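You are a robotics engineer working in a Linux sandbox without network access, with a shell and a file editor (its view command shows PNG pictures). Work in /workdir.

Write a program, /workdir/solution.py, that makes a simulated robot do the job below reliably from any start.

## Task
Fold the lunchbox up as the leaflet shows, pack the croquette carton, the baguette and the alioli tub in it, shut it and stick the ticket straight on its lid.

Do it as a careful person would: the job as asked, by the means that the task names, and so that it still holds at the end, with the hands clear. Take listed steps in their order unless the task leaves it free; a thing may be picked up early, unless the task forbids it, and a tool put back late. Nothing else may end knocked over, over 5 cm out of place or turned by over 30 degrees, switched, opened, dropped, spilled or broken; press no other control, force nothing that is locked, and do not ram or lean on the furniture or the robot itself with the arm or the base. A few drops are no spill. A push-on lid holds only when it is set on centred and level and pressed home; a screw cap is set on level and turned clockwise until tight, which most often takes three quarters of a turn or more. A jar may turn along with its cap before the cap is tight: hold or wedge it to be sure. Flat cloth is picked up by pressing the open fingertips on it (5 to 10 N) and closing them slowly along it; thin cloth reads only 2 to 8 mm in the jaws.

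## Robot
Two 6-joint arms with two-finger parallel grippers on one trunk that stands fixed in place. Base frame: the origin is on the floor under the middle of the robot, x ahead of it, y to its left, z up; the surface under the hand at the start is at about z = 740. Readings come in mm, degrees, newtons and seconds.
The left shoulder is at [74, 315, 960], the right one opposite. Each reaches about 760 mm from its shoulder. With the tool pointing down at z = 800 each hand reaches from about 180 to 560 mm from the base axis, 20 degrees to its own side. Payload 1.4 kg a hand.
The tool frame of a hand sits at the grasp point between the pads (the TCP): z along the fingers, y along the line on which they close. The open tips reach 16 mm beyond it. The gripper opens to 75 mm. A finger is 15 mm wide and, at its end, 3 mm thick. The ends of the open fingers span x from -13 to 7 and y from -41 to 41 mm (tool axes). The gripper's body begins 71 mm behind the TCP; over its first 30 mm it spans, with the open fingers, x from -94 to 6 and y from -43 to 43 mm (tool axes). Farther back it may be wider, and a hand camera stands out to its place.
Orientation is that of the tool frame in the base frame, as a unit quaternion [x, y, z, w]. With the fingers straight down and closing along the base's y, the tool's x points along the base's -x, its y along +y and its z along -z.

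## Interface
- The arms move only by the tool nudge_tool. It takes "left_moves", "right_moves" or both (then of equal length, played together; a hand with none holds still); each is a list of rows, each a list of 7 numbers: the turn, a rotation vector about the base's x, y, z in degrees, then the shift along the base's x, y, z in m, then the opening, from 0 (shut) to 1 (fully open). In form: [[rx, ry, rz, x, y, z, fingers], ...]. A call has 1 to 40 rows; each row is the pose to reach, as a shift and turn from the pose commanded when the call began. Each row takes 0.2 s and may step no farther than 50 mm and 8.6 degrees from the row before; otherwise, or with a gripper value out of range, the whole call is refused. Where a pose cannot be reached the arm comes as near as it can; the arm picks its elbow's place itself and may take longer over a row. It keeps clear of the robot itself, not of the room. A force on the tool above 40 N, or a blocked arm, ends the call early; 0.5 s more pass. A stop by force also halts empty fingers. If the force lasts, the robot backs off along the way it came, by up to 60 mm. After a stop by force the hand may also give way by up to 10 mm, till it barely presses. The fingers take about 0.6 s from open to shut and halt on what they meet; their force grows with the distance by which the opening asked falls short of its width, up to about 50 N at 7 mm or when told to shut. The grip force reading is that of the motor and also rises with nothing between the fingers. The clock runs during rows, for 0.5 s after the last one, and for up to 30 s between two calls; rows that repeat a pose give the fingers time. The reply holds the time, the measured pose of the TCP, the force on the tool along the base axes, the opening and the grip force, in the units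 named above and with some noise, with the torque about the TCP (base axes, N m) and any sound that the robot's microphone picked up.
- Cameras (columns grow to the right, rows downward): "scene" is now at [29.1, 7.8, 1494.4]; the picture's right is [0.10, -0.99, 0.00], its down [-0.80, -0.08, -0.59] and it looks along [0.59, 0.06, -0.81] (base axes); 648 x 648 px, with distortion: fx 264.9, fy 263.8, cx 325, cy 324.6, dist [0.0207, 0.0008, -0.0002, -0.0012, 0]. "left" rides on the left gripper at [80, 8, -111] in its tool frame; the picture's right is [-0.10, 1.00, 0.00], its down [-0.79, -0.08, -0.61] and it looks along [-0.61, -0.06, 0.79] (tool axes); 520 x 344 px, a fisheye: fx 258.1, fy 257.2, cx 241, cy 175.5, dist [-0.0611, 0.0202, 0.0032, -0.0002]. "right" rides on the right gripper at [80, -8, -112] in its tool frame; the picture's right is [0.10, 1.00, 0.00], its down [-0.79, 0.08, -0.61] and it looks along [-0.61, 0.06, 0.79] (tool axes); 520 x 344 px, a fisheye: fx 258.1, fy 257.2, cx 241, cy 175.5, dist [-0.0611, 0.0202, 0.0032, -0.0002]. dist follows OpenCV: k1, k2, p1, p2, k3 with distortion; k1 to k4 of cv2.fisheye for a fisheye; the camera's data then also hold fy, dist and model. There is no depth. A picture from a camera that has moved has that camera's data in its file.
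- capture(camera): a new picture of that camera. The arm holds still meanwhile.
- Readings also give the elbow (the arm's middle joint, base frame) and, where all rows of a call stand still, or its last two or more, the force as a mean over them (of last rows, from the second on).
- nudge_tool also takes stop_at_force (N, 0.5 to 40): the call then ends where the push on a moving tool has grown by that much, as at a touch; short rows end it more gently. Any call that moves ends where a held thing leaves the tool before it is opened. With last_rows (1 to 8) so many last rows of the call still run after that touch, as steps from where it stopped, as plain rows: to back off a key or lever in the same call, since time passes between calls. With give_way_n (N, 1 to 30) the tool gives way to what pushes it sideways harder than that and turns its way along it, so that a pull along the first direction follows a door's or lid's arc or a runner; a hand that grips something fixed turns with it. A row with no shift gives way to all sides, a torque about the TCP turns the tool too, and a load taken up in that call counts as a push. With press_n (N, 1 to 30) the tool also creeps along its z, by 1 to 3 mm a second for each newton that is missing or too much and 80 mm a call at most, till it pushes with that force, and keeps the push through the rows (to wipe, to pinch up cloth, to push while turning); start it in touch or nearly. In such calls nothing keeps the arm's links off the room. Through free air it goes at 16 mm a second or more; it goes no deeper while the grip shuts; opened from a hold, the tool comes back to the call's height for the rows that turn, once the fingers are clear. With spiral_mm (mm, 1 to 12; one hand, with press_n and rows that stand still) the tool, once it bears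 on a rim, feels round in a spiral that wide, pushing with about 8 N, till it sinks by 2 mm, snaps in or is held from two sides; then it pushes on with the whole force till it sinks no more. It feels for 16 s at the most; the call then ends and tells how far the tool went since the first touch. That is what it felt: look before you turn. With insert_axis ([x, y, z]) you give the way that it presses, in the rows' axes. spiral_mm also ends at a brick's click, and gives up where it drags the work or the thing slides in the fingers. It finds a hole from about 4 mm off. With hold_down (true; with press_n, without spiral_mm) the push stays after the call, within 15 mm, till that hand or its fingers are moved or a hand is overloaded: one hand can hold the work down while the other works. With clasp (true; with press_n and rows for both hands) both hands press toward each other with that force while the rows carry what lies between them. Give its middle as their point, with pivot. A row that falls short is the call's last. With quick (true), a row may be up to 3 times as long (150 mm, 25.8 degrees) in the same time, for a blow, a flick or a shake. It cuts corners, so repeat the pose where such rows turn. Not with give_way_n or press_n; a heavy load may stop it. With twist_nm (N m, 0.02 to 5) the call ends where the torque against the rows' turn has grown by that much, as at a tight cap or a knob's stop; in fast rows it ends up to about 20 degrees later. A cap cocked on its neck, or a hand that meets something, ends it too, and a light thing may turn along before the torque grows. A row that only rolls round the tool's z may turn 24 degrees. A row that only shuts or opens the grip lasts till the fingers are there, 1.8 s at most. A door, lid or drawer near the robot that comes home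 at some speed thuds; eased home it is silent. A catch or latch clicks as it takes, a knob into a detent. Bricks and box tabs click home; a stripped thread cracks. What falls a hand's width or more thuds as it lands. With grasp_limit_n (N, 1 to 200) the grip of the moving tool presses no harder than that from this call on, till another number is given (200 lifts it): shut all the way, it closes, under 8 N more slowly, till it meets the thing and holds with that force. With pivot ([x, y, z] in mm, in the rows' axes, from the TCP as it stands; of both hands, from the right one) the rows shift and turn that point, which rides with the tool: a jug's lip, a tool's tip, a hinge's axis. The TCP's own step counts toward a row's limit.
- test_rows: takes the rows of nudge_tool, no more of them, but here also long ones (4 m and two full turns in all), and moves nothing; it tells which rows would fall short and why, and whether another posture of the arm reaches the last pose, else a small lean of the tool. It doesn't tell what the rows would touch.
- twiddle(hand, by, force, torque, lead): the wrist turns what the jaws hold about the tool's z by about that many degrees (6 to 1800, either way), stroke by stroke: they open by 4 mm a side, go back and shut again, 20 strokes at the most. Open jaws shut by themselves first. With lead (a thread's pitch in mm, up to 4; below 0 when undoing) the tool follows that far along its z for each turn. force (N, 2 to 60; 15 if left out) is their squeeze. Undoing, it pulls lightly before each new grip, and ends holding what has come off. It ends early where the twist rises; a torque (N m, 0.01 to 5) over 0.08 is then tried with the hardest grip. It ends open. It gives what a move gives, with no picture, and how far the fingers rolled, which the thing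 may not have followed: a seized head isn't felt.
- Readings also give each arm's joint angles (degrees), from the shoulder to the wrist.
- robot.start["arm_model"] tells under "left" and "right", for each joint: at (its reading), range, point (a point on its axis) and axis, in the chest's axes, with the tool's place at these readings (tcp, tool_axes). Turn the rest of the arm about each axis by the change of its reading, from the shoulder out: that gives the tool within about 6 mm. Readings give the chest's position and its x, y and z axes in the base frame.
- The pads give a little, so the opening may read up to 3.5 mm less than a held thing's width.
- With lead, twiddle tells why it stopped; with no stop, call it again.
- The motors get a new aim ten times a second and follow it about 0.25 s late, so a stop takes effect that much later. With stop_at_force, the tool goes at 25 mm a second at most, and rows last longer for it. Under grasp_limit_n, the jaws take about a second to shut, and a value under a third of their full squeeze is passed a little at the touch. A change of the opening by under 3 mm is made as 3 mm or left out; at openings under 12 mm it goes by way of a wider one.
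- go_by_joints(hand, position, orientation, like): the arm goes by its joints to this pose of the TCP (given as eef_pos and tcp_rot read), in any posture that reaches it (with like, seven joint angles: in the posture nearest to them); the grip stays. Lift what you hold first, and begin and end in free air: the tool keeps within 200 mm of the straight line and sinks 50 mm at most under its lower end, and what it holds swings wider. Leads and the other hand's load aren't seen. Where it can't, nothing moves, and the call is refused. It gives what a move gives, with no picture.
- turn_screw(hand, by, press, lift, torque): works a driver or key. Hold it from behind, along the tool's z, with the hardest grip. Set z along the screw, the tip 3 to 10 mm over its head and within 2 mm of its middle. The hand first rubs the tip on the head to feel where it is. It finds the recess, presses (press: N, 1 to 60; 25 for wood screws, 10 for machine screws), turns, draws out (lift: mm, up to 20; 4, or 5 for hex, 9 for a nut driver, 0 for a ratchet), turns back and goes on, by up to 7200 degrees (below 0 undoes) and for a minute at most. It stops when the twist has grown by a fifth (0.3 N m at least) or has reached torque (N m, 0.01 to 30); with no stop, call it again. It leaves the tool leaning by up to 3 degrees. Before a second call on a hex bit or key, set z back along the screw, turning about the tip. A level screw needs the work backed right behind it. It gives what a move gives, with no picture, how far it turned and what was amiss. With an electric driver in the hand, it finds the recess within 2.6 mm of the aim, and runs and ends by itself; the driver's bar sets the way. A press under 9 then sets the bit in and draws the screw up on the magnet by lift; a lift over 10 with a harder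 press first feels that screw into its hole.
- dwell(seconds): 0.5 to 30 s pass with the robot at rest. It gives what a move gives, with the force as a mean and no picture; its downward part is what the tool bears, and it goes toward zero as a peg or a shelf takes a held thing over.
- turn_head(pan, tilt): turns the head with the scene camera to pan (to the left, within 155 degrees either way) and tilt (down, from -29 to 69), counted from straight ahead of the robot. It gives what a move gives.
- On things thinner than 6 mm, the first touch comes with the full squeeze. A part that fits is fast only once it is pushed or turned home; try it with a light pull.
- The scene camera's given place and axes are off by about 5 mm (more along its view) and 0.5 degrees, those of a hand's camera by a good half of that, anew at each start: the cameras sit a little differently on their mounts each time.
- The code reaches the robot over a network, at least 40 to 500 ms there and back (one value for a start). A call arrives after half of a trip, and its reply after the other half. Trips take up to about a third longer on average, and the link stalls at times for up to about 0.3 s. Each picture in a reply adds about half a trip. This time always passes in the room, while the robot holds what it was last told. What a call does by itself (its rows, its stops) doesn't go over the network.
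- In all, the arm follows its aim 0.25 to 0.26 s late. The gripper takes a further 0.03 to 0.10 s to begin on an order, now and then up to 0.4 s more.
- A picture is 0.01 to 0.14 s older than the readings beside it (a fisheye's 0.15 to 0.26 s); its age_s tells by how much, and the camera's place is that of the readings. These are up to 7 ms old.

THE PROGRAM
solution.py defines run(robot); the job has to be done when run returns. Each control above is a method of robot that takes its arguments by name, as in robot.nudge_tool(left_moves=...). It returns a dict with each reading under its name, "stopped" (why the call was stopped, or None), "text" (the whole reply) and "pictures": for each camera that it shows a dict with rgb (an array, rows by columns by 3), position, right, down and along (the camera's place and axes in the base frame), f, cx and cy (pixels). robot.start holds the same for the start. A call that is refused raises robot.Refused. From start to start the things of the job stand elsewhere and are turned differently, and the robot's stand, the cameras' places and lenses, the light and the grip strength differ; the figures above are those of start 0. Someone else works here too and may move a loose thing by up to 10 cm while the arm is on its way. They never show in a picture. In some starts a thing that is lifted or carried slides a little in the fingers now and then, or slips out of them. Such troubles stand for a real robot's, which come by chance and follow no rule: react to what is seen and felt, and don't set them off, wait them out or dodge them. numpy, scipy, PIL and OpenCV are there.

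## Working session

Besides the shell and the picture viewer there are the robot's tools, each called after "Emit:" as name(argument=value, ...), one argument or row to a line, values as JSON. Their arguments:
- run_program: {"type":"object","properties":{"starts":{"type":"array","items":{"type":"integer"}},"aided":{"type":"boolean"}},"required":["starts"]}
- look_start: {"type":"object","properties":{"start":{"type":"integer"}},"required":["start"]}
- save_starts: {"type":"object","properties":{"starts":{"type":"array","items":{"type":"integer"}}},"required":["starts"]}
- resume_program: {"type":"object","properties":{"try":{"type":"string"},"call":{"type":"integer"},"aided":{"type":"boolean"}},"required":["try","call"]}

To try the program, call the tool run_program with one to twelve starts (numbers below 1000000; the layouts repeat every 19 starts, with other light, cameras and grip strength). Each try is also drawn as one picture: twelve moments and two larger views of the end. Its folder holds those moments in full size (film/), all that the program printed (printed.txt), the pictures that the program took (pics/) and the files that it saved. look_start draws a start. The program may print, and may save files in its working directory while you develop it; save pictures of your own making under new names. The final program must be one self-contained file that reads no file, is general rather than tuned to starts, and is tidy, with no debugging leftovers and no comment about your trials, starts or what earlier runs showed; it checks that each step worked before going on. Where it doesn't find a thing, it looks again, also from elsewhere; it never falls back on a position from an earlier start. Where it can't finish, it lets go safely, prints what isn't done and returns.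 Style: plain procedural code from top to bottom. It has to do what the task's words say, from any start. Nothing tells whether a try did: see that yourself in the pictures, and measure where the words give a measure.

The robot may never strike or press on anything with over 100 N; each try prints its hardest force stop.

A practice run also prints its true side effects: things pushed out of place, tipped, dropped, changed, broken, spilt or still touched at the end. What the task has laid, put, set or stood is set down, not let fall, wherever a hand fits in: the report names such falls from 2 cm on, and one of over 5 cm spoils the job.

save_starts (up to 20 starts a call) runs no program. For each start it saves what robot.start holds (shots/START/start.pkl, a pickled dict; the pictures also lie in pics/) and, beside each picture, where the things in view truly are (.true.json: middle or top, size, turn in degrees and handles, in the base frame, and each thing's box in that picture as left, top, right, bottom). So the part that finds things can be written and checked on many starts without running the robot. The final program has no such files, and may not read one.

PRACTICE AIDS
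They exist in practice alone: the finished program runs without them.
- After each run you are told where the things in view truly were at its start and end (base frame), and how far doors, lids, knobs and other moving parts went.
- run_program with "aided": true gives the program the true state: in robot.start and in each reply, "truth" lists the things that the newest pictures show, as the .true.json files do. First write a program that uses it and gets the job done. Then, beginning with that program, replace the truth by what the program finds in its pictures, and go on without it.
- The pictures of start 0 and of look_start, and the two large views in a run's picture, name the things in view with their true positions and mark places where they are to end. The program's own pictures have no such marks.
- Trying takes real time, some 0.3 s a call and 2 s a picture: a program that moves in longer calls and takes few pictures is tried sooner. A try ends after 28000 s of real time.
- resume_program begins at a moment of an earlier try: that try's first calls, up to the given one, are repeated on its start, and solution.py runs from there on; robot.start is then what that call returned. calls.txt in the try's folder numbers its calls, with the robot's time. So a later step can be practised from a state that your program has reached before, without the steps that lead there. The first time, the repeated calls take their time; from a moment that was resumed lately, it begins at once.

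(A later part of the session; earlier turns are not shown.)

```bash
cd /workdir && cat src/a_motion.py
```

```text
"""Folds the lunchbox, packs it, shuts it and sticks the ticket on its lid.

The flat blank first serves to calibrate the cameras and the soft arms. From then on a model of its panels is fitted to the pictures
to tell where it lies and how far each crease is folded. The steps are listed in STEPS at the end; each is checked before the next.
Units: mm, degrees, newtons, and N m for moments.
"""
import re

import cv2
import numpy as np
from scipy.ndimage import map_coordinates
from scipy.spatial.transform import Rotation

HANDS = ("left", "right")
SIDE = {"left": 1, "right": -1}
OTHER = {"left": "right", "right": "left"}
TABLE = 740.0
UP = np.array([0.0, 0.0, 1.0])
DOWN = np.diag([-1.0, 1.0, -1.0])

# What is known so far: the arms, the cameras, the box with its folds, and the other things.
S = {}


class Trouble(Exception):
    """A step did not go as it should."""


def require(condition, complaint):
    if not condition:
        raise Trouble(complaint)


# ---------------------------------------------------------------- geometry

def vec(*v):
    return np.array(v, float)


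def sin(a):
    return np.sin(np.radians(a))


def cos(a):
    return np.cos(np.radians(a))


def norm(v):
    return np.linalg.norm(v, axis=-1)


def unit(v):
    return v / (norm(v)[..., None] + 1e-9)


def rot(v):
    return cv2.Rodrigues(np.radians(np.asarray(v, float)))[0]


def rotvec(R):
    return np.degrees(Rotation.from_matrix(R).as_rotvec())


def turned(yaw):
    return rot([0, 0, yaw])


def heading(v):
    return np.degrees(np.arctan2(v[1], v[0]))


def wrapped(angle, period=360):
    return (angle + period / 2) % period - period / 2


def cross(a, b):
    return a[..., [1, 2, 0]] * b[..., [2, 0, 1]] - a[..., [2, 0, 1]] * b[..., [1, 2, 0]]


# ---------------------------------------------------------------- the arms

JOINTS = [0, 1, 3, 4, 5, 6]
STIFFNESS = vec(80, 80, 80, 10, 10, 10)
FRICTION = vec(0.4, -0.11, -0.1, 0.25, 0.64, 0.64)
FRICTION_GROWTH = vec(0, 0.00343, 0.00373, 0.0091, 0.0032, 0)
SAG = vec(0, 0.13, 0.15, 0, 0, 0)
FLEX = vec(0, 0.0003, 0.0002, 0.0021, 0.002, 0.01)
STRAIGHT_ELBOW = 16
TIP = vec(1, 0, 14.5)
PALM = vec(6, 0, -71)

# An arm's calibration: joint offsets, turn and shift of its camera, turn and shift of its shoulder.
USUAL_CALIBRATION = vec(0, 0.85, -0.1, 0, 0, 0, 0, 0, 0, 0, 0, -2.5, 0, -0.8, 0, 0, 0, 0)
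CALIBRATION_SPREAD = vec(0.4, 0.4, 0.5, 3, 3, 3, 0.25, 0.25, 0.25, 3, 3, 2.5, 0.4, 0.4, 0.7, 12, 9, 4)


def setup(robot):
    S.update(robot=robot, last=robot.start, clicks=0, braced={}, anchor=None, fallen=None, packed=[], locked=[], folds={}, things={},
             doubted=np.zeros(3), scene=dict(calibration=np.zeros(6)))
    chest = UP * round(robot.start["chest position"][2])
    for hand in HANDS:
        model, picture = robot.start["arm_model"][hand], robot.start["pictures"][hand]
        S[hand] = dict(at=np.array(model["at"])[JOINTS], limits=np.array(model["range"])[JOINTS],
                       points=np.array(model["point"])[JOINTS] + chest, axes=unit(np.array(model["axis"])[JOINTS]),
                       tcp=model["tcp"] + chest, tool=Rotation.from_matrix(np.array(model["tool_axes"]).T).as_matrix(),
                       calibration=USUAL_CALIBRATION, gap=min(75.0, robot.start[hand + "_finger_gap"]), extra=np.zeros(3), load=None)
        S[hand]["limits"][2, 0] = STRAIGHT_ELBOW
        read_joints(hand)
        forget_aim(hand, False)
        p, R = chain(hand, S[hand]["q"])[:2]
        S[hand]["mount"] = (R.T @ (picture["position"] - p), R.T @ camera_axes(picture))


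def camera_axes(picture):
    return Rotation.from_matrix(np.c_[picture["right"], picture["down"], picture["along"]]).as_matrix()


def chain(hand, q):
    """The TCP, the tool's axes and the joints' points and axes, as the robot reckons them."""
    arm = S[hand]
    R, t, points, axes = np.eye(3), np.zeros(3), np.empty((6, 3)), np.empty((6, 3))
    for i in range(6):
        points[i], axes[i] = R @ arm["points"][i] + t, R @ arm["axes"][i]
        R = R @ rot(arm["axes"][i] * (q[i] - arm["at"][i]))
        t = points[i] - R @ arm["points"][i]
    return R @ arm["tcp"] + t, R @ arm["tool"], points, axes


def true_chain(hand, q, calibration=None):
    """The same as they really are, with the point between the fingertips in place of the TCP."""
    c = S[hand]["calibration"] if calibration is None else calibration
    _, R, points, axes = chain(hand, q)
    flex = -FLEX * cross(axes, points[5] + R @ [30, 0, 70] - points)[:, 2]
    p, R, points, axes = chain(hand, q + c[:6] + flex)
    B = rot(c[12:15])
    t = points[0] + c[15:] - B @ points[0]
    return B @ (p + R @ TIP) + t, B @ R, points @ B.T + t, axes @ B.T


def solve(hand, p, R, q, model=true_chain):
    """The joint angles near q for a pose, and by how much they miss it."""
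    limits = S[hand]["limits"]
    for _ in range(50):
        now, R_now, points, axes = model(hand, q)
        error = np.r_[p - now, 150 * cv2.Rodrigues(R @ R_now.T)[0].ravel()]
        if norm(error) < 0.02:
            break
        J = np.r_[cross(axes, now - points).T, 150 * axes.T]
        step = np.degrees(np.linalg.solve(J.T @ J + (30 + 150 * min(norm(error), 60)) * np.eye(6), J.T @ error))
        q = np.clip(q + step * min(1, 15 / np.abs(step).max()), limits[:, 0] + 2, limits[:, 1] - 2)
    return q, norm(error)


def read_joints(hand):
    q = np.array(S["last"][hand + "_joint angles"])[JOINTS]
    S[hand]["q"] = solve(hand, np.array(S["last"][hand + "_eef_pos"]), chain(hand, q)[1], q, chain)[0]


def forget_aim(hand, unsure=True):
    S[hand].update(aim=S[hand]["q"], goal=S[hand]["q"], force=np.zeros(6), unsure=unsure)


def tip_pose(hand):
    return true_chain(hand, S[hand]["q"])[:2]


def goal_pose(hand):
    return true_chain(hand, S[hand]["goal"])[:2]


def gap_of(hand):
    return S["last"][hand + "_finger_gap"]


def take(reply):
    S["last"] = reply
    S["clicks"] += sum(line.count("click") for line in reply["text"].split("\n") if line.startswith("heard"))
    for hand in HANDS:
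        read_joints(hand)
    return reply


def short_rows(rows):
    """Rows of joint aims, with more put between them where one would be too long."""
    out = [{hand: (S[hand]["aim"], None) for hand in rows[0]}]
    for row in rows:
        before, parts = out[-1], 1
        for hand in row:
            (p0, R0), (p1, R1) = chain(hand, before[hand][0])[:2], chain(hand, row[hand][0])[:2]
            parts = max(parts, int(norm(p1 - p0) / 46) + 1, int(norm(rotvec(R1 @ R0.T)) / 8.2) + 1)
        for k in np.arange(1, parts + 1) / parts:
            out.append({hand: (before[hand][0] * (1 - k) + q * k, gap) for hand, (q, gap) in row.items()})
    return out[1:]


def aim_anew(hand):
    """Gives the arm a known aim again after a stop, or after a row has fallen short."""
    for shift in (0, 8, 20):
        p, R = chain(hand, S[hand]["q"])[:2]
        p = p + shift * vec(1, SIDE[hand] / 2, 0.5)
        try:
            take(S["robot"].go_by_joints(hand=hand, position=p.tolist(), orientation=Rotation.from_matrix(R).as_quat().tolist()))
        except S["robot"].Refused:
            continue
        forget_aim(hand, False)
        S[hand]["aim"] = solve(hand, p, R, S[hand]["q"], chain)[0]
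        return
    forget_aim(hand)


def send(aims, **options):
    """Plays each hand's list of (joint aim, gap). It goes on after a passing jolt, but not after a lasting push or a second jolt."""
    jolts = 0
    rows = [{hand: a[min(i, len(a) - 1)] for hand, a in aims.items()} for i in range(max(map(len, aims.values())))]
    while rows:
        rows, moves = short_rows(rows), {}
        part = rows[:40]
        for hand in part[0]:
            p0, R0 = chain(hand, S[hand]["aim"])[:2]
            poses = [(*chain(hand, row[hand][0])[:2], row[hand][1]) for row in part]
            moves[hand + "_moves"] = [np.r_[rotvec(R @ R0.T), (p - p0) / 1000, np.clip(gap / 75, 0, 1)].tolist() for p, R, gap in poses]
        reply = take(S["robot"].nudge_tool(**moves, **options))
        short = {hand: int(row) for hand, row in re.findall(r"(left|right) hand out of reach\D*(\d+)", reply["text"])}
        for hand in part[0]:
            S[hand]["aim"], S[hand]["gap"] = part[min([len(part), *short.values()]) - 1][hand]
        if short and not reply["stopped"]:
            shortfall = max(norm(tip_pose(hand)[0] - goal_pose(hand)[0]) for hand in aims)
            for hand in short:
                aim_anew(hand)
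            require(shortfall < 15, "a hand fell short of its place")
            return
        if not reply["stopped"]:
            rows = rows[40:]
            continue
        take(S["robot"].dwell(seconds=1))
        slipped = "left the tool" in reply["text"]
        jolts += not slipped
        if slipped and S["left"]["load"] or jolts > 1 or max(norm(S["last"][hand + "_contact_force"]) for hand in HANDS) > 35:
            for hand in HANDS:
                forget_aim(hand)
            raise Trouble("something slipped out of the fingers" if slipped else "a hand was stopped on its way")
        row = int(re.search(r"stopped\D*(\d+)", reply["text"]).group(1))
        rows = [{**{hand: (S[hand]["aim"], S[hand]["gap"]) for hand in HANDS}, **r} for r in rows[min(row, len(part)) - 1:]]
        for hand in HANDS:
            S[hand].update(aim=S[hand]["q"], unsure=True)


def way(p=None, R=None, gap=None, force=(0, 0, 0), torque=(0, 0, 0), lever=0.0, speed=150.0, rows=1, free=False):
    """A waypoint for the fingertips, free if well clear of everything. The force acts so far along the tool's y; None keeps what is."""
    return dict(p=p, R=R, gap=gap, force=vec(*force), torque=vec(*torque), lever=lever, speed=speed, rows=rows, free=free)


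def trace(hand, ways):
    """The joint angles, gap and wrench for each row along the ways."""
    q, gap, wrench = S[hand]["goal"], S[hand]["gap"], S[hand]["force"]
    p, R = goal_pose(hand)
    steps = []
    for w in ways:
        p1, R1, gap = (old if w[key] is None else w[key] for key, old in (("p", p), ("R", R), ("gap", gap)))
        wrench1 = np.r_[w["force"], cross(w["lever"] * R1[:, 1], w["force"]) + 1000 * w["torque"]]
        turn = rotvec(R1 @ R.T)
        count = int(np.ceil(max(w["rows"], norm(p1 - p) / (0.2 * w["speed"]), norm(turn) / min(6.5, 2 + 0.04 * w["speed"]))))
        for k in np.arange(1, count + 1) / count:
            q, miss = solve(hand, p + (p1 - p) * k, rot(turn * k) @ R, q)
            require(miss < (60 if w["free"] else 15), "a place is out of reach")
            steps.append((q, gap, wrench + (wrench1 - wrench) * k))
        p, R, wrench = p1, R1, wrench1
    return steps


def push_offset(hand, q, wrench):
    """How far the soft joints have to be aimed beyond q to exert the wrench."""
    p, _, points, axes = true_chain(hand, q)
    return np.degrees((cross(axes, p - points) @ wrench[:3] + axes @ wrench[3:]) / 1000 / STIFFNESS)


def dead_band(hand, q):
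    """How far each joint's aim has to lead before the joint moves; it grows with the weight that the joint bears."""
    _, R, points, axes = chain(hand, q)
    levers = points[4] - points
    levers[4] = points[5] + 100 * R[:, 2] - points[4]
    return FRICTION + FRICTION_GROWTH * np.abs(cross(axes, levers)[:, 2])


def compensate(hand, steps):
    before, limits, aims = S[hand]["q"], S[hand]["limits"], []
    for q, gap, wrench in steps:
        push, band = push_offset(hand, q, wrench), dead_band(hand, q)
        side = np.clip((q - before) / 0.06, -1, 1)
        side = np.where((np.abs(push) > 0.5 * band) & (np.abs(q - before) <= 0.15), np.sign(push), side)
        aims.append((np.clip(q + push + side * band - SAG, limits[:, 0] + 0.5, limits[:, 1] - 0.5), gap))
        before = q
    return aims


def move(ways, squeeze=None):
    """Takes each hand along its ways; squeeze limits the grip from now on."""
    steps = {hand: trace(hand, w) for hand, w in ways.items()}
    aims, S["braced"] = S["braced"], {}
    for hand in steps:
        aims[hand] = compensate(hand, steps[hand])
        S[hand]["goal"], _, S[hand]["force"] = steps[hand][-1]
    send(aims, **({"grasp_limit_n": squeeze} if squeeze else {}))
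    for hand in steps:
        if S[hand]["unsure"] and ways[hand][-1]["free"]:
            aim_anew(hand)


def go(hand, *ways, squeeze=None):
    move({hand: ways}, squeeze)


def settle(hand, tolerance=1.0):
    """Corrects the aim until the fingertips are at their goal."""
    arm = S[hand]
    for _ in range(4):
        if norm(tip_pose(hand)[0] - goal_pose(hand)[0]) <= tolerance:
            return
        error, lead, band = arm["goal"] - arm["q"], arm["aim"] - arm["q"], dead_band(hand, arm["q"])
        pulling = (np.sign(lead) == np.sign(error)) & (np.abs(lead) > 0.6 * band)
        aim = np.where(pulling, arm["aim"] + error, arm["goal"] + 0.9 * np.sign(error) * band - SAG)
        send({hand: [(np.where(np.abs(error) > 0.07, aim, arm["q"] + 0.5 * lead), arm["gap"])]})


def relax(hand):
    """Takes all push off the hand where it stands."""
    S[hand].update(goal=S[hand]["q"], force=np.zeros(6))
    send({hand: [(S[hand]["q"], S[hand]["gap"])] * 2})


def brace(hand, point, force=(0, 0, 0), torque=(0, 0, 0)):
    """Has the hand bear this load as well, from the other hand's next move on."""
    arm, force = S[hand], vec(*force)
    wrench = arm["force"] + np.r_[force, cross(point - goal_pose(hand)[0], force) + 1000 * vec(*torque)]
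    S["braced"] = {hand: [(arm["goal"] + push_offset(hand, arm["goal"], wrench) - SAG, arm["gap"])]}


def follow(hand, *ways, limit=5.0, stride=12.0, braced=False):
    """Goes along the ways in short calls, and after each adds the push that it takes to keep the fingertips on them."""
    arm = S[hand]
    extra = arm["extra"] * np.any(arm["force"])
    for w in ways:
        (p0, R0), gap0, force0 = goal_pose(hand), arm["gap"], arm["force"][:3] - extra
        turn = rotvec(w["R"] @ R0.T)
        count = int(np.ceil(max(1, (norm(w["p"] - p0) + abs(w["gap"] - gap0) / 2) / stride)))
        for k in np.arange(1, count + 1) / count:
            part = dict(w, p=p0 + (w["p"] - p0) * k, R=rot(turn * k) @ R0, gap=gap0 + (w["gap"] - gap0) * k,
                        force=force0 + (w["force"] - force0) * k + extra)
            if braced:
                brace(OTHER[hand], part["p"], -part["force"])
            go(hand, part, dict(part, rows=1))
            p, _, points, axes = true_chain(hand, arm["q"])
            levers = cross(axes, p - points)
            extra = extra + 0.7 * np.linalg.solve(levers.T @ (levers / STIFFNESS[:, None]) / 1000, part["p"] - p)
            arm["extra"] = extra = unit(extra) * min(limit, norm(extra))


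def bearing(hand, p):
    return heading(S[hand]["points"][0] - p) % 360


def attitude(camera, swing=0.0, tilt=0.0):
    """The tool with its camera toward that azimuth, swung toward the camera and tilted toward a finger."""
    return turned(camera - 180) @ rot([tilt, 0, 0]) @ rot([0, -swing, 0]) @ DOWN


def wrist_turn(hand, p, R):
    return wrapped(heading(cross(UP, R[:, 1])) - bearing(hand, p))


def posture(hand, p, R):
    """The joint angles for a pose that is well within reach, or None."""
    q, miss = solve(hand, p, R, vec(bearing(hand, p) - 180, 30, 90, 20, 90, -wrist_turn(hand, p, R)))
    return q if miss < 1 and q[2] > 28 and abs(q[3]) < 80 and abs(q[5]) < 111 else None


def hover(hand, p, R=None, gap=None, speed=250):
    """A way to p in free air, with the tool leant toward the shoulder as far as it takes to get there."""
    R = goal_pose(hand)[1] if R is None else R
    axis = unit(cross(UP, S[hand]["points"][0] - p))
    lean = next((a for a in range(0, 61, 4) if posture(hand, p, rot(a * axis) @ R) is not None), 0)
    return way(p, rot(lean * axis) @ R, gap, speed=speed, free=p[2] > TABLE + 95)


def travel(hand, p, R, gap=None, speed=220):
    """Ways through free air that turn the wrist the way round that its range allows."""
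    p0, R0 = goal_pose(hand)
    turn0, turn1 = wrist_turn(hand, p0, R0), wrist_turn(hand, p, R)
    lean0, lean1 = attitude(bearing(hand, p0) + turn0).T @ R0, attitude(bearing(hand, p) + turn1).T @ R
    ways = []
    for k in (0.25, 0.5, 0.75, 1):
        between = p0 + (p - p0) * k
        upright = attitude(bearing(hand, between) + turn0 + (turn1 - turn0) * k)
        ways.append(hover(hand, between, upright @ rot(k * rotvec(lean1 @ lean0.T)) @ lean0, gap, speed))
    return ways


def above(p, height):
    return vec(p[0], p[1], TABLE + height)


def lift(hand, height=130):
    p = goal_pose(hand)[0]
    go(hand, way(p + 15 * UP, speed=50), hover(hand, above(p, height)))


def park(*hands):
    """Takes the hands up and aside, out of the scene camera's view of the table, and opens those that are empty."""
    ways = {}
    for hand in hands:
        p, home = goal_pose(hand)[0], vec(250, SIDE[hand] * 430, 980)
        if norm(p - home) > 5:
            ways[hand] = [hover(hand, above(p, max(p[2] - TABLE, 160))), way(home, attitude(180, 5), speed=250, free=True),
                          way(gap=None if S[hand]["load"] else 75, rows=2, free=True)]
    if ways:
        move(ways, 200)
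```

```bash
cd /workdir && cat src/e_pack.py src/h_run.py
```

```text
# ---------------------------------------------------------------- the food

# The squeeze that each bears, how high the fingertips take it, its place in the box, the hand's lean there,
# and how far beyond its middle the fingertips may lie on it to draw it nearer.
FOODS = {"baguette": dict(squeeze=5, height=6.5, place=(32, -16), lean=17, beyond=(28, 20)),
         "croquette carton": dict(squeeze=7.5, height=21, place=(-15, -30), lean=2, beyond=(7, -8, -20)),
         "alioli tub": dict(squeeze=7.5, height=30, place=(-14, 59), lean=5, beyond=(7, -8, -20))}


def from_shoulder(p):
    return norm(p[:2] - S["left"]["points"][0][:2])


def others_on_table(name):
    return [other for other in FOODS if other != name and other not in S["packed"]]


def room_around(name, rims):
    """How far the food lies from these rims and from the other food."""
    place = S["things"][name]
    cloud = block(-SIZES[name] / 2, SIZES[name] / 2, 9) @ turned(place[2]).T + above(place, 20)
    return min([distance_to(name, rims)] + [distance_to(other, cloud) for other in others_on_table(name)])


def lane(name):
    """Points on the way from the food to the left arm."""
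    return np.linspace(above(S["things"][name], 20), vec(380, 300, TABLE + 20), 20)


def lies_in_box(name):
    return latched("left") and np.all(np.abs(in_box(above(S["things"][name], 0))[:2]) < (60, 95))


def fits(name, p, R, gap, margin=10):
    """Whether the left hand gets there with ease, and without touching the robot, the lunchbox or other food."""
    cloud, frames = (np.concatenate(hand_shapes(gap)) - TIP) @ R.T + p, panel_frames(S["box"], S["folds"])
    rims, spokes = box_rims(frames), ((p - 100 * R[:, 2], cloud), (p, cloud[(cloud - p) @ R[:, 2] > -20]))
    return (np.all((cloud[:, 0] > 200) | (cloud[:, 2] > 875)) and cloud[:, 2].min() > TABLE
            and all(distance_to(other, cloud) > 3 for other in others_on_table(name))
            and all(first_hit(frames, hub, ends - hub)[0].min() > 1 for hub, ends in spokes)
            and np.all(norm(rims[rims[:, 2] > TABLE + 8, None] - cloud) > margin)
            and posture("left", p + (12, 0, 0), R) is not None and posture("left", p - 45 * R[:, 2] + 25 * UP, R) is not None)


def grasp_pose(name, bottom, camera, swing, lean=0):
    height = FOODS[name]["height"] + 4 * sin(swing) + 8 * abs(sin(lean))
    return bottom + turned(camera) @ vec(-9 * sin(swing), 0, height), attitude(camera, swing, lean)


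def bottom_of(name):
    return above(S["things"][name], 3 * lies_in_box(name))


def plan_grasp(name):
    """The azimuth, swing, lean and gap with which the left hand can take the food, or None."""
    p, yaw, width = bottom_of(name), S["things"][name][2], SIZES[name][1]
    ahead, choices = bearing("left", p), [(0, 75, 10), (0, width + 14, 10), (0, width + 8, 3)]
    if lies_in_box(name):
        ahead, lean = S["box"][2] + 90, np.clip(9 + in_box(p)[0] / 2, -5, 17)
        choices = [(lean + more, width + room, 0) for room in (14, 10, 6) for more in (0, 5)]
    turns = [0, -30, 30, -60, 60, -90, 90] if name == "alioli tub" else sorted((wrapped(yaw + k - ahead) for k in (0, 180)), key=abs)
    for lean, gap, margin in choices:
        for swing in (*range(12, 55, 6), 0):
            for turn in turns:
                if fits(name, *grasp_pose(name, p, ahead + turn, swing, lean), gap, margin):
                    return ahead + turn, swing, lean, gap
    return None


def plan_drag(name):
    """The poses with which the left fingertips draw the food, by its top, to where it can be taken, or None."""
    start, rims = S["things"][name], box_rims(panel_frames(S["box"], S["folds"]))
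    camera, room = bearing("left", above(start, 0)), min(12, room_around(name, rims) - 2)
    touches = [(turned(camera) @ vec(-far, 0, SIZES[name][2] + 2 - max(0, far - 20)), swing)
               for far in FOODS[name]["beyond"] for swing in range(24, 61, 4)]
    touches = [(touch, swing) for touch, swing in touches if fits(name, above(start, 0) + touch, attitude(camera, swing), 22)]
    goals = sorted((vec(x, y, start[2]) for x in (425, 385) for y in range(270, 471, 40)), key=lambda goal: norm(goal - start))
    for touch, swing in touches[:1]:
        for goal in goals:
            poses = []
            for k in np.linspace(0, 1, 9):
                S["things"][name] = start + (goal - start) * k
                pose = (above(S["things"][name], 0) + touch, attitude(camera, swing + (24 - swing) * k))
                if room_around(name, rims) > room and fits(name, *pose, 22):
                    poses.append(pose)
            good = len(poses) == 9 and norm(goal - start) > 45 and plan_grasp(name)
            S["things"][name] = start
            if good:
                return poses
    return None


def drag(name, poses):
    (p, R), (end, R_end) = poses[0], poses[-1]
    go("left", *travel("left", above(p - 70 * R[:, 2], 130), R, 22), hover("left", p - 40 * R[:, 2] + 25 * UP, R, speed=100), squeeze=200)
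    spot("left", name)
    go("left", way(above(p, SIZES[name][2] + 10), R, speed=50))
    settle("left", 2)
    go("left", way(p, speed=20), way(force=-2.5 * UP, rows=4))
    probe("on top", "left")
    go("left", *[way(*pose, force=unit(end - p) - 2.5 * UP, speed=80) for pose in poses[1:]], way(force=-2 * UP, rows=2))
    probe("dragged", "left")
    go("left", way(rows=2), way(end + 25 * UP, speed=50), hover("left", above(end, 130), R_end))


def get_at(name):
    """Plans a grasp of the food. If there is none, it first draws the food nearer or sets other food aside."""
    movable = others_on_table(name)
    for _ in range(6):
        find_things(name, *others_on_table(name))
        plan = plan_grasp(name)
        if plan:
            return plan
        if lies_in_box(name):
            S["fallen"] = None
            raise Trouble("the " + name + " fell into the box, and the fingers do not fit beside it")
        poses = plan_drag(name)
        if poses:
            drag(name, poses)
            continue
        movable.sort(key=lambda other: distance_to(other, lane(name)))
        other = next((other for other in movable if plan_grasp(other) or plan_drag(other)), None)
        if not other:
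            break
        movable.remove(other)
        set_aside(other)
    raise Trouble("the " + name + " is out of reach")


def shut_gently(name):
    """Closes the fingers softly until they meet the food, and only then squeezes as hard as it bears."""
    for _ in range(7):
        before = gap_of("left")
        go("left", way(gap=0, rows=4), squeeze=0.7 * FOODS[name]["squeeze"])
        if before - gap_of("left") < 1:
            break
    go("left", way(rows=2), squeeze=FOODS[name]["squeeze"])


def holds(name):
    return gap_of("left") > 0.55 * SIZES[name][1]


def pick(name):
    """Takes the food up in the left hand and tells the hand's swing."""
    camera, swing, lean, gap = get_at(name)
    p, R = grasp_pose(name, bottom_of(name), camera, swing, lean)
    go("left", *travel("left", above(p - 60 * R[:, 2], 140), R, gap), way(p - 45 * R[:, 2] + 30 * UP, R), squeeze=200)
    yaw, on_table = S["things"][name][2], not lies_in_box(name)
    if on_table:
        spot("left", name)
    for back, speed in ((35, 60), (18, 40), (0, 30)):
        p, R = grasp_pose(name, bottom_of(name), camera + wrapped(S["things"][name][2] - yaw, 180), swing, lean)
        go("left", way(p - back * R[:, 2], R, speed=speed))
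        if on_table:
            spot("left", name)
        probe("nearing", "left")
        require((tip_pose("left")[0] - goal_pose("left")[0])[2] < 8, "the hand met something on its way to the " + name)
        settle("left")
    shut_gently(name)
    probe("gripped", "left", S["last"]["left_grasp_force"])
    require(holds(name), "the fingers missed the " + name)
    S["left"].update(load=name, swing=swing)
    S["fallen"] = None
    if on_table:
        go("left", way(p + 25 * UP, speed=40), hover("left", p + 55 * UP - 25 * R[:, 2] * (1, 1, 0), R, speed=80))
    else:
        go("left", way(p + 25 * UP, speed=40), way(above(p, 110), speed=80), way(at(-15, 200, 110), held(90, swing), speed=130))
    probe("lifted", "left")
    return swing


def check_hold():
    require(holds(S["left"]["load"]), "something slipped out of the fingers")


def carry(p, R):
    go("left", *travel("left", p, R, speed=130))
    check_hold()


def set_down(p, R, *via):
    settle("left", 1.5)
    probe("above", "left")
    follow("left", *[way(point, R, 0, speed=30) for point in (*via, p + UP)], limit=2, stride=18)
    probe("down", "left")
    check_hold()
    S["left"]["load"] = None
    go("left", way(gap=gap_of("left") + 6, rows=3), squeeze=200)
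    go("left", way(p - 25 * R[:, 2], speed=30), way(p - 75 * R[:, 2], speed=80), way(above(p - 75 * R[:, 2], 130)))
    probe("left", "left")


def footprint():
    """The rims of the blank all along its way from where it lies to where it is folded."""
    boxes = [*np.linspace(S["box"], vec(325, 0, 0) + S["station"], 12), *np.linspace(vec(325, 0, 0), vec(405, 0, 0), 4) + S["station"]]
    return np.concatenate([box_rims(panel_frames(box, {"back": 35 * (k > 12)})) for k, box in enumerate(boxes)])


def free_place(name, swing):
    """A place near the left arm that is clear of the lunchbox, of the other food and, if it can be, of the lanes to that food."""
    rims = box_rims(panel_frames(S["box"], S["folds"])) if fold("left outer") > 70 else footprint()
    best = (0, None)
    for y in range(260, 501, 20):
        for x in range(500, 319, -30):
            S["things"][name] = vec(x, y, 0)
            room = min(35, room_around(name, rims))
            score = room + 0.3 * min([125] + [distance_to(name, lane(other)) for other in others_on_table(name)])
            if room > 0 and score > best[0] and fits(name, *grasp_pose(name, vec(x, y, TABLE), 180, swing), 75):
                best = (score, vec(x, y, 0))
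    require(best[0], "there is no room for the " + name)
    return best[1]


def put_on_table():
    name, swing = S["left"]["load"], S["left"]["swing"]
    S["things"][name] = free_place(name, swing)
    p, R = grasp_pose(name, above(S["things"][name], 0), 180, swing)
    carry(above(p, goal_pose("left")[0][2] - TABLE), R)
    set_down(p, R)


def set_aside(name):
    pick(name)
    put_on_table()


def in_the_way():
    rims = footprint()
    return sorted((name for name in FOODS if distance_to(name, rims) < 28), key=lambda name: from_shoulder(S["things"][name]))


def clear_table():
    """Chooses where to fold, clear of the robot and the feeder, and moves the food that lies there."""
    find_things(*LOOKS)
    offsets = [(true_chain(hand, q)[0] - chain(hand, q)[0])[0] for hand in HANDS for q in [posture(hand, vec(350, 0, 760), attitude(180))]]
    for y in range(0, 41, 10):
        S["station"] = vec(max(offsets[0] - 2, offsets[1] - 10, -5), y, 0)
        if distance_to("feeder", box_rims(panel_frames(vec(400, 0, 0) + S["station"], {}))) > 40:
            break
    probe("station", S["station"], offsets)
    for _ in range(5):
        if in_the_way():
            set_aside(in_the_way()[0])
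            find_things(*FOODS)


def pack(name):
    """Lowers the food into the box clear of the lid, and lays it in its place."""
    swing = pick(name)
    if swing > 30:
        put_on_table()
        swing = pick(name)
    height = FOODS[name]["height"] + 72 + SIZES[name][0] / 7
    go("left", hover("left", above(goal_pose("left")[0], height - 18), speed=100))
    carry(at(-15, 215, height), held(90, swing))
    look()
    u, v = FOODS[name]["place"]
    p, R = grasp_pose(name, at(u, v, 3), S["box"][2] + 90, swing, FOODS[name]["lean"])
    entry = p + along(min(0, 12 - u), 0, 0)
    go("left", *travel("left", above(entry, height), R, speed=160), way(), way(entry + 42 * UP, speed=110))
    check_hold()
    set_down(p, R, entry + 14 * UP)
    go("left", way(at(-20, 200, 150)))
    look()


def is_packed(name):
    """Whether the food lies in its place. What fell into the box is not packed until it has been laid anew."""
    place = vec(*at(*FOODS[name]["place"], 0)[:2], S["box"][2] + 90)
    if name not in (*S["packed"], S["fallen"]) and find_thing(snap("scene"), name, place, 24, 15, 3)[0] > 1:
        S["packed"].append(name)
    return name in S["packed"]


# ---------------------------------------------------------------- the job

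def is_found():
    return "seen" in S


def is_calibrated(hand):
    return "calibrated" in S[hand]


def is_clear():
    return "station" in S and not in_the_way()


def back_ear_stands(hand):
    return fold(hand + " back ear") > 78


def back_wall_is_creased():
    return fold("back") > 26


def front_wall_is_creased():
    return fold("front") > 60


def front_ear_stands(hand):
    return fold(hand + " front ear") > 75


def side_is_creased(hand):
    return fold(hand + " outer") + curl_of(hand) / 3 > 22


def right_side_holds():
    return latched("right")


def left_side_holds():
    return latched("left")


def flaps_stand():
    return min(fold("left wing"), fold("right wing")) > 70 and fold("tuck") > 58


def lid_is_creased():
    return lid_lean() > 33


def lid_is_shut():
    return lid_lean() > 85


# What is to be done, the step that does it, its arguments, and how to tell that it is done.
STEPS = [("find the lunchbox", calibrate_scene, [], is_found),
         ("calibrate the left arm", calibrate_arm, ["left"], is_calibrated),
         ("calibrate the right arm", calibrate_arm, ["right"], is_calibrated),
         ("make room", clear_table, [], is_clear),
         ("fold the left back ear", fold_back_ear, ["left"], back_ear_stands),
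         ("fold the right back ear", fold_back_ear, ["right"], back_ear_stands),
         ("crease the back wall", crease_back_wall, [], back_wall_is_creased),
         ("crease the front wall", crease_front_wall, [], front_wall_is_creased),
         ("fold the right front ear", fold_front_ear, ["right"], front_ear_stands),
         ("fold the left front ear", fold_front_ear, ["left"], front_ear_stands),
         ("crease the left side", crease_side, ["left"], side_is_creased),
         ("crease the right side", crease_side, ["right"], side_is_creased),
         ("close the right side", close_right_side, [], right_side_holds),
         ("close the left side", close_left_side, [], left_side_holds),
         ("pack the baguette", pack, ["baguette"], is_packed),
         ("pack the croquette carton", pack, ["croquette carton"], is_packed),
         ("pack the alioli tub", pack, ["alioli tub"], is_packed),
         ("fold the lid's flaps", crease_lid_flaps, [], flaps_stand),
         ("crease the lid", crease_lid, [], lid_is_creased),
         ("shut the lid", shut_lid, [], lid_is_shut),
         ("stick the ticket on", stick_ticket, [], is_stuck),
         ("press the lid home", shut_lid, [], lid_is_shut)]


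def withdraw():
    """Sets held food down, lets go of the lunchbox and takes both hands clear."""
    S.update(braced={}, anchor=None)
    food, S["left"]["load"] = S["left"]["load"], None
    for hand in HANDS:
        relax(hand)
    if food:
        shut_gently(food)
        if holds(food):
            S["left"]["load"] = food
            lift("left", 110)
            put_on_table()
        else:
            S["fallen"] = food
    for hand in sorted(HANDS, key=lambda hand: -tip_pose(hand)[0][2]):
        if not S[hand]["load"]:
            go(hand, way(tip_pose(hand)[0] + 2 * UP, gap=min(75, gap_of(hand) + 25), rows=3), squeeze=200)
        lift(hand, max(130, tip_pose(hand)[0][2] - TABLE + 30))
    park(*HANDS)


def perform(task, step, arguments, done):
    """Tries a step up to eight times, each time after a new look at everything, and tells whether it is done."""
    for attempt in range(8):
        S["attempt"] = attempt
        try:
            if attempt:
                withdraw()
                survey()
            if not done(*arguments):
                step(*arguments)
            if done(*arguments):
                return True
            print(task + ": it did not take")
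        except (Trouble, S["robot"].Refused) as trouble:
            print(task + ":", trouble)
    return False


def run(robot):
    setup(robot)
    for number, step in enumerate(STEPS):
        if not perform(*step):
            print("Not done:", ", ".join(task for task, *_ in STEPS[number:]))
            break
    try:
        withdraw()
    except (Trouble, robot.Refused) as trouble:
        print("The hands could not be taken clear:", trouble)
```

```bash
cd /workdir && python3 tmp/lg.py '100_start123' 17,18 60 | cut -c1-220 | head -130
```

```text
## 100_start123
===== 17 fold the lid's flaps #673
look e55 #679 [404,0,0] moved [0,1,0] q0.91 | ERR [0,1,0] right top+4 right inner-3 LI87 LT93 RI87 RT93
in box bag[33,-17] y1 z18 t0 cro[-15,-31] y1 z19 t0 ali[-11,57] y57 z25 t0
gripped #690 l [63,79,110]e[0,0,0] r0F[-2,-1,0] g 2.2 | [0,-1,0]
wing 0 #697 r [66,-123,131]e[1,-2,-1] r0F[3,-1,-1] g 0.0 | [0,-1,0] RW6 LI. LT. RI. RT.
wing 25 #699 r [53,-121,131]e[2,-1,-1] r1F[4,-3,1] g 0.0 | [-2,0,-1] LW2 RW14
wing 50 #701 r [52,-117,132]e[3,-3,0] r1F[4,-5,-1] g 17.4 | [-4,1,-2] RW30
wing 75 #704 r [46,-98,135]e[-8,4,3] r2F[-2,-3,0] g 44.3 | [-2,0,-1] RW88
wing 100 #706 r [56,-86,136]e[4,2,4] r2F[0,-3,0] g 44.5 | [-1,0,-1] RW114
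wing 125 #708 r [59,-74,135]e[7,-1,3] r3F[-1,-1,0] g 38.6 | [0,-1,0] RW138 LW.
wing 148 #710 r [53,-65,131]e[0,-3,-1] r0F[-2,-3,0] g 22.7 | [1,-2,1] RW148
opened #712 r [36,-69,130]e[-1,-2,-2] r1F[5,0,0] g 75.0 | [1,-2,1] RW81
look e56 #717 [405,-1,1] moved [1,-1,0] q0.90 | ERR [0,0,0] right top+4 LI87 LT93 lid2 RI87 RT93
in box bag[33,-17] y1 z18 t0 cro[-16,-31] y1 z19 t0 ali[-13,56] y58 z25 t0
gripped #721 r [62,10,200]e[1,0,-1] r0F[-1,0,1] g 2.1 | [-1,-1,0] LI. LT. lid. RI. RT.
rolled #722 r [45,10,185]e[1,0,-2] r1F[0,0,2] g 2.1 | [1,-1,0] tuck79
push 70 #725 r [17,12,178]e[-2,2,-6] r2F[2,-1,5] g 30.4 | [0,-1,0] tuck75
push 95 #727 r [17,10,162]e[0,0,-4] r1F[2,1,6] g 30.6 | [0,-1,0] tuck98
push 115 #729 r [19,6,149]e[-1,-4,-4] r1F[-1,2,6] g 30.4 | [0,-1,0] tuck119
push 132 #731 r [29,4,137]e[2,-6,-5] r2F[-5,-1,5] g 30.2 | [0,-3,1] tuck141
handle #732 r [32,15,182]e[-8,5,-7] r2F[-4,-1,9] g 1.9 | [3,-1,1] LW-2 tuck81
opened #734 l [34,80,108]e[-1,0,-2] r0F[2,1,-2] g 74.7 | [3,-1,2] LW.
wing 0 #741 l [64,122,108]e[1,0,-2] r0F[4,2,-2] g 0.0 | [2,-1,2] LW10
wing 25 #743 l [53,121,110]e[4,0,0] r1F[4,0,-1] g 0.0 | [2,-1,2] LW20
wing 50 #745 l [44,113,110]e[-3,-1,0] r2F[6,3,-2] g 17.4 | [2,-1,2] LW57 lid-2
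wing 75 #748 l [51,101,113]e[-1,-2,3] r2F[0,3,-1] g 44.5 | [2,-1,2] LW80
wing 100 #750 l [58,91,114]e[8,3,4] r2F[2,3,0] g 44.5 | [2,-1,2] LW96
wing 125 #752 l [53,72,110]e[3,-1,0] r1F[2,4,0] g 37.6 | [2,-1,2] LW127 lid.
wing 148 #754 l [53,68,108]e[2,5,-2] r1F[1,3,0] g 22.7 | [2,-1,2] LW143 lid-2
opened #756 l [34,69,107]e[-1,0,-3] r1F[3,1,-1] g 75.0 | [2,-1,2] LW78
look e57 #760 [407,0,2] moved [2,0,2] q0.91 | ERR [-1,1,0] right top+4 right inner-3 LI87 LT93 RI87 RT93 RW84 lid.
in box cro[-16,-31] y0 z19 t0 ali[-12,56] y57 z25 t0
look e58 #766 [406,-1,2] moved [0,-1,0] q0.92 | ERR [-1,0,0] right wing+5 right top+4 right inner-3 lid2 tuck74
in box bag[34,-16] y1 z18 t0 cro[-15,-31] y0 z19 t0 ali[-12,57] y57 z25 t0
===== 18 crease the lid #766
lid 12 #771 r [50,3,176]e[-5,3,-5] r2F[3,-1,5] g 0.0 | [1,0,0] lid10 RW81 tuck77 LI. LT. RI. RT.
lid 25 #773 r [28,1,169]e[-1,1,-3] r1F[1,2,5] g 0.0 | [1,0,0] lid21 tuck74
lid 40 #775 r [14,0,169]e[12,0,13] r3F[4,2,6] g 0.0 | [-9,-3,-3] LI86 LT94
lid 60 #778 r [-2,5,168]e[22,6,44] r9F[5,-2,10] g 0.0 | [-23,1,0]
lid 81 #781 r [-3,10,168]e[37,10,83] r17F[0,-7,17] g 0.0 | [-22,6,0] tuck85
look e59 #786 [379,4,1] moved [-28,5,-1] q0.87 | ERR [1,1,0] lid+4 right wing+5 right top+4 RI87 RT93 RW86 tuck72
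in box bag[36,-20] y2 z18 t0 cro[-13,-33] y1 z19 t0 ali[-10,56] y57 z25 t0
!! crease the lid: the lunchbox has moved
guess #799 0.08347727 0.9555873925501432 | [-1,0,0] LW75 lid11 RW81 RI. RT.
survey e60 #799 [379,3,1] moved [0,-1,0] q0.96 | ERR [1,0,0] right wing+3 right top+4 right inner-3 lid+4 lid15 RI87 RT93 RW84
lid 25 #806 r [27,0,170]e[-1,0,-2] r1F[-1,1,9] g 0.0 | lid20 RW81 LI. RI. RT.
lid 40 #808 r [11,2,168]e[8,2,13] r3F[4,2,8] g 0.0 | [-10,1,2] lid23
lid 60 #811 r [-5,10,168]e[20,10,44] r9F[3,-4,12] g 0.0 | [-25,8,5]
lid 81 #814 r [-6,12,165]e[34,12,81] r17F[1,-9,19] g 0.0 | [-25,9,5] tuck81
look e61 #819 [373,12,4] moved [-5,9,4] q0.35 | ERR [26,1,-1] lid+16 right wing+3 left wing+4 right top+4 right inner-3 LI87 lid32 RI87 RT93 RW84 tuck73
in box bag[14,-21] y2 z18 t0 cro[-35,-35] y2 z19 t0 ali[-32,56] y57 z25 t0
!! crease the lid: the lunchbox is not where and as it should be
guess #832 0.106251866 0.9548660084626234 | [-1,-1,0] LI84 lid11 RW81 RI. RT.
survey e62 #832 [349,12,6] moved [-25,0,1] q0.95 | ERR [1,1,0] right top+4 tuck-5 right inner-3 lid+5 LI87 lid16 RI87 RT93 tuck69
lid 25 #840 r [25,0,169]e[-4,0,-4] r1F[-1,-2,9] g 0.0 | [-1,-1,0] lid21 tuck74 LI. RI. RT.
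lid 40 #842 r [11,3,168]e[9,3,12] r3F[5,0,7] g 0.0 | [-11,0,2] LW72
lid 60 #845 r [-4,9,168]e[20,9,44] r9F[3,-3,13] g 0.0 | [-26,5,4] lid24
>> #847 right hand out of reach: row 3 (row 3: the arm would meet the robot's body; short by 7.0 mm and 2.0 degrees)
!! crease the lid: a hand fell short of its place
guess #861 0.10665448 0.9554317548746518 | [-1,-1,0] LI84 lid11
survey e63 #861 [325,24,9] moved [-24,11,3] q0.96 | ERR [1,1,0] right top+4 tuck-4 right inner-3 lid+4 LI87 lid16 RI87 RT93 tuck69
lid 25 #867 r [25,0,169]e[-3,0,-3] r1F[-1,-1,9] g 0.0 | [-1,-1,0] lid21 tuck74 LI. RI. RT.
lid 40 #869 r [11,3,168]e[9,3,13] r3F[4,0,8] g 0.0 | [-10,0,2]
lid 60 #872 r [-4,11,168]e[21,11,45] r9F[4,-2,11] g 0.0 | [-25,4,5] LW69 lid24
>> #874 right hand out of reach: row 3 (row 3: the arm would meet the robot's body; short by 8.0 mm and 0.0 degrees)
!! crease the lid: a hand fell short of its place
guess #888 0.10806186 0.953257790368272 | [-1,-2,0] LI84 lid11
survey e64 #888 [298,34,13] moved [-27,10,4] q0.95 | ERR [1,2,0] right top+4 right inner-3 lid+4 LI87 lid16 RI87 RT93 tuck71
lid 25 #893 r [26,0,169]e[-2,0,-3] r1F[0,0,8] g 0.0 | [-1,-2,0] lid21 tuck74 LI. RI. RT.
lid 40 #895 r [13,1,168]e[10,1,12] r3F[5,0,6] g 0.0 | [-9,-3,0]
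lid 60 #898 r [-4,10,168]e[21,10,45] r10F[5,-1,10] g 0.0 | [-27,1,3]
>> #899 right hand out of reach: row 3 (row 3: the arm would meet the robot's body; short by 8.0 mm and 1.0 degrees)
!! crease the lid: a hand fell short of its place
guess #913 0.10479192 0.9101123595505618 | [-1,-2,0] LI84 lid11
survey e65 #913 [270,40,16] moved [-28,7,3] q0.91 | ERR [1,2,0] right top+4 tuck-5 right inner-3 lid+4 LI87 lid16 RI87 RT93 tuck69
lid 25 #918 r [25,1,170]e[-3,1,-3] r1F[0,-2,8] g 0.0 | [-1,-2,0] lid21 tuck74 LI. RI. RT.
lid 40 #920 r [11,2,169]e[9,2,13] r3F[4,1,7] g 0.0 | [-9,-3,1]
>> #923 right hand out of reach: row 3 (row 3: the arm would meet the robot's body; short by 6.0 mm and 2.0 degrees)
!! crease the lid: a hand fell short of its place
survey e66 #933 [250,35,16] moved [-20,-5,0] q0.91 | ERR [-4,0,1] tuck-5 lid+22 right top+4 LI87 lid33 RI87 RT93 tuck69
!! crease the lid: row 11 steps farther than a row can; nothing moved
>> #942 left hand out of reach: row 9 (row 9: joint 4 at its end (1 is at the shoulder); short by 43.0 mm and 7.0 degr
survey e67 #943 [255,35,16] moved [5,0,0] q0.91 lid18
!! crease the lid: a hand fell short of its place
!! Not done: crease the lid, shut the lid, stick the ticket on, press the lid home
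```

```bash
cd /workdir && cat src/b_model.py && grep -h "=====\|^!!" runs/100_start113/log.txt | tail -8
```

```text
# ---------------------------------------------------------------- the lunchbox
# Its frame: u toward the lid, v to the left, z up from the table. A fold is 0 when flat and 90 when done.

def mirrored(half):
    return [(u, -v) for u, v in half[::-1]]


def make_panels():
    """Each panel's parent, a point on its crease, the crease's direction and its outline in the flat blank."""
    panels = {}
    for name, parent, u, half in (
            ("base", "table", 61.5, [(-61.5, 103.2), (61.5, 103.2)]),
            ("front", "base", -61.5, [(-113.5, 0.01), (-116.5, 7.5), (-124, 11), (-124, 99.8), (-61.5, 99.8)]),
            ("back", "base", 61.5, [(61.5, 99.8), (124.5, 99.8)]),
            ("lid", "back", 124.5, [(124.5, 91.7), (244.5, 91.7)]),
            ("tuck", "lid", 244.5, [(244.5, 87.2), (281, 87), (291, 83.5), (298.3, 76), (301, 66)])):
        panels[name] = (parent, vec(u, 0, 1.5), vec(0, np.sign(u - np.mean(half, 0)[0]), 0), half + mirrored(half))
    ear = [(65, 99.8), (65, 152.8), (69, 156.8), (106.6, 156.8), (120.4, 134), (122.5, 99.8)]
    wing = [(127, 91.7), (130.6, 105.3), (140.3, 119.6), (156.4, 133), (178.6, 145.7), (219.7, 145.7), (238, 91.7)]
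    for hand, side in SIDE.items():
        for name, parent, v, outline in (
                ("front ear", "front", 99.8, [(-u, v) for u, v in ear[::-1]]),
                ("back ear", "back", 99.8, ear),
                ("outer", "base", 103.2, [(-62.5, 103.2), (-62.5, 166.3), (62.5, 166.3), (62.5, 103.2)]),
                ("top", hand + " outer", 166.3, [(-59, 166.3), (-59, 173.1), (59, 173.1), (59, 166.3)]),
                ("inner", hand + " top", 173.1, [(-58.3, 173.1), (-55.8, 234.3), (55.8, 234.3), (58.3, 173.1)]),
                ("wing", "lid", 91.7, wing)):
            panels[hand + " " + name] = (parent, vec(0, side * v, 1.5), vec(side, 0, 0), outline if side > 0 else mirrored(outline))
    return panels


def rim(outline, step):
    """Points along an outline, and the outward direction at each."""
    corners = np.c_[outline, np.zeros(len(outline))]
    sense = np.sign(cross(corners, np.roll(corners, -1, 0))[:, 2].sum())
    points, outward = [], []
    for a, b in zip(corners, np.roll(corners, -1, 0)):
        count = int(round(norm(b - a) / step))
        points += [a + (b - a) * (k + 0.5) / count for k in range(count)]
        outward += [sense * cross(unit(b - a), UP)] * count
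    return np.array(points), np.array(outward)


def make_chart():
    """The number of the panel at each half millimetre of the flat blank."""
    chart = np.full((1280, 1280), 255, np.uint8)
    for number, panel in enumerate(PANELS.values()):
        cv2.fillPoly(chart, [np.int32((np.array(panel[3]) + 320) * 32)], number, shift=4)
    return chart


PANELS = make_panels()
RIMS = [rim(panel[3], 6) for panel in PANELS.values()]
CHART = make_chart()


def panel_frames(box, folds):
    """For each panel the turn and shift that take it from the flat blank to where it is."""
    frames = {"table": (turned(box[2]), vec(box[0], box[1], TABLE))}
    for name, (parent, crease, axis, _) in PANELS.items():
        (R0, t0), R = frames[parent], rot(axis * folds.get(name, 0.0))
        frames[name] = (R0 @ R, t0 + R0 @ (crease - R @ crease))
    return list(frames.values())[1:]


def box_rims(frames):
    return np.concatenate([(points + 1.5 * UP) @ R.T + t for (points, _), (R, t) in zip(RIMS, frames)])


def first_hit(frames, eye, directions):
    """How far each ray from the eye goes before it meets a panel, and that panel's number."""
    depth, panel = np.full(len(directions), np.inf), np.full(len(directions), -1)
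    for number, (R, t) in enumerate(frames):
        origin, d = (eye - t) @ R, directions @ R
        reach = (1.5 - origin[2]) / (d[:, 2] + 1e-12)
        cell = np.clip((origin[:2] + reach[:, None] * d[:, :2] + 320) * 2 + 0.5, 0, 1279).astype(int)
        hit = (CHART[cell[:, 1], cell[:, 0]] == number) & (reach > 0) & (reach < depth)
        depth[hit], panel[hit] = reach[hit], number
    return depth, panel


def along(*direction):
    return turned(S["box"][2]) @ vec(*direction)


def at(u, v, z):
    return above(S["box"], 0) + along(u, v, z)


def in_box(p):
    return (p - at(0, 0, 0)) @ turned(S["box"][2])


def held(camera, swing=0.0, tilt=0.0):
    return attitude(S["box"][2] + camera, swing, tilt)


def fold(name):
    return S["folds"].get(name, 0.0)


def curl_of(hand):
    return fold(hand + " top") + fold(hand + " inner")


# ---------------------------------------------------------------- the other things
# Each is kept as its middle's x and y and the heading of its length.

SIZES = {"baguette": vec(129, 41, 31), "croquette carton": vec(110, 52, 32), "alioli tub": vec(56, 56, 43),
         "ticket": vec(80, 60, 75), "feeder": vec(118, 120, 75)}


def distance_to(name, points):
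    place, size = S["things"][name], SIZES[name]
    local = (points - above(place, size[2] / 2)) @ turned(place[2])
    return norm(np.maximum(np.abs(local) - size / 2, 0)).min()
===== 16 pack the alioli tub #647 t884
!! pack the alioli tub: the alioli tub has moved
===== 17 fold the lid's flaps #774 t1035
===== 18 crease the lid #870 t1156
===== 19 shut the lid #893 t1186
!! shut the lid: it did not take
===== 20 stick the ticket on #936 t1257
===== 21 press the lid home #995 t1354
```

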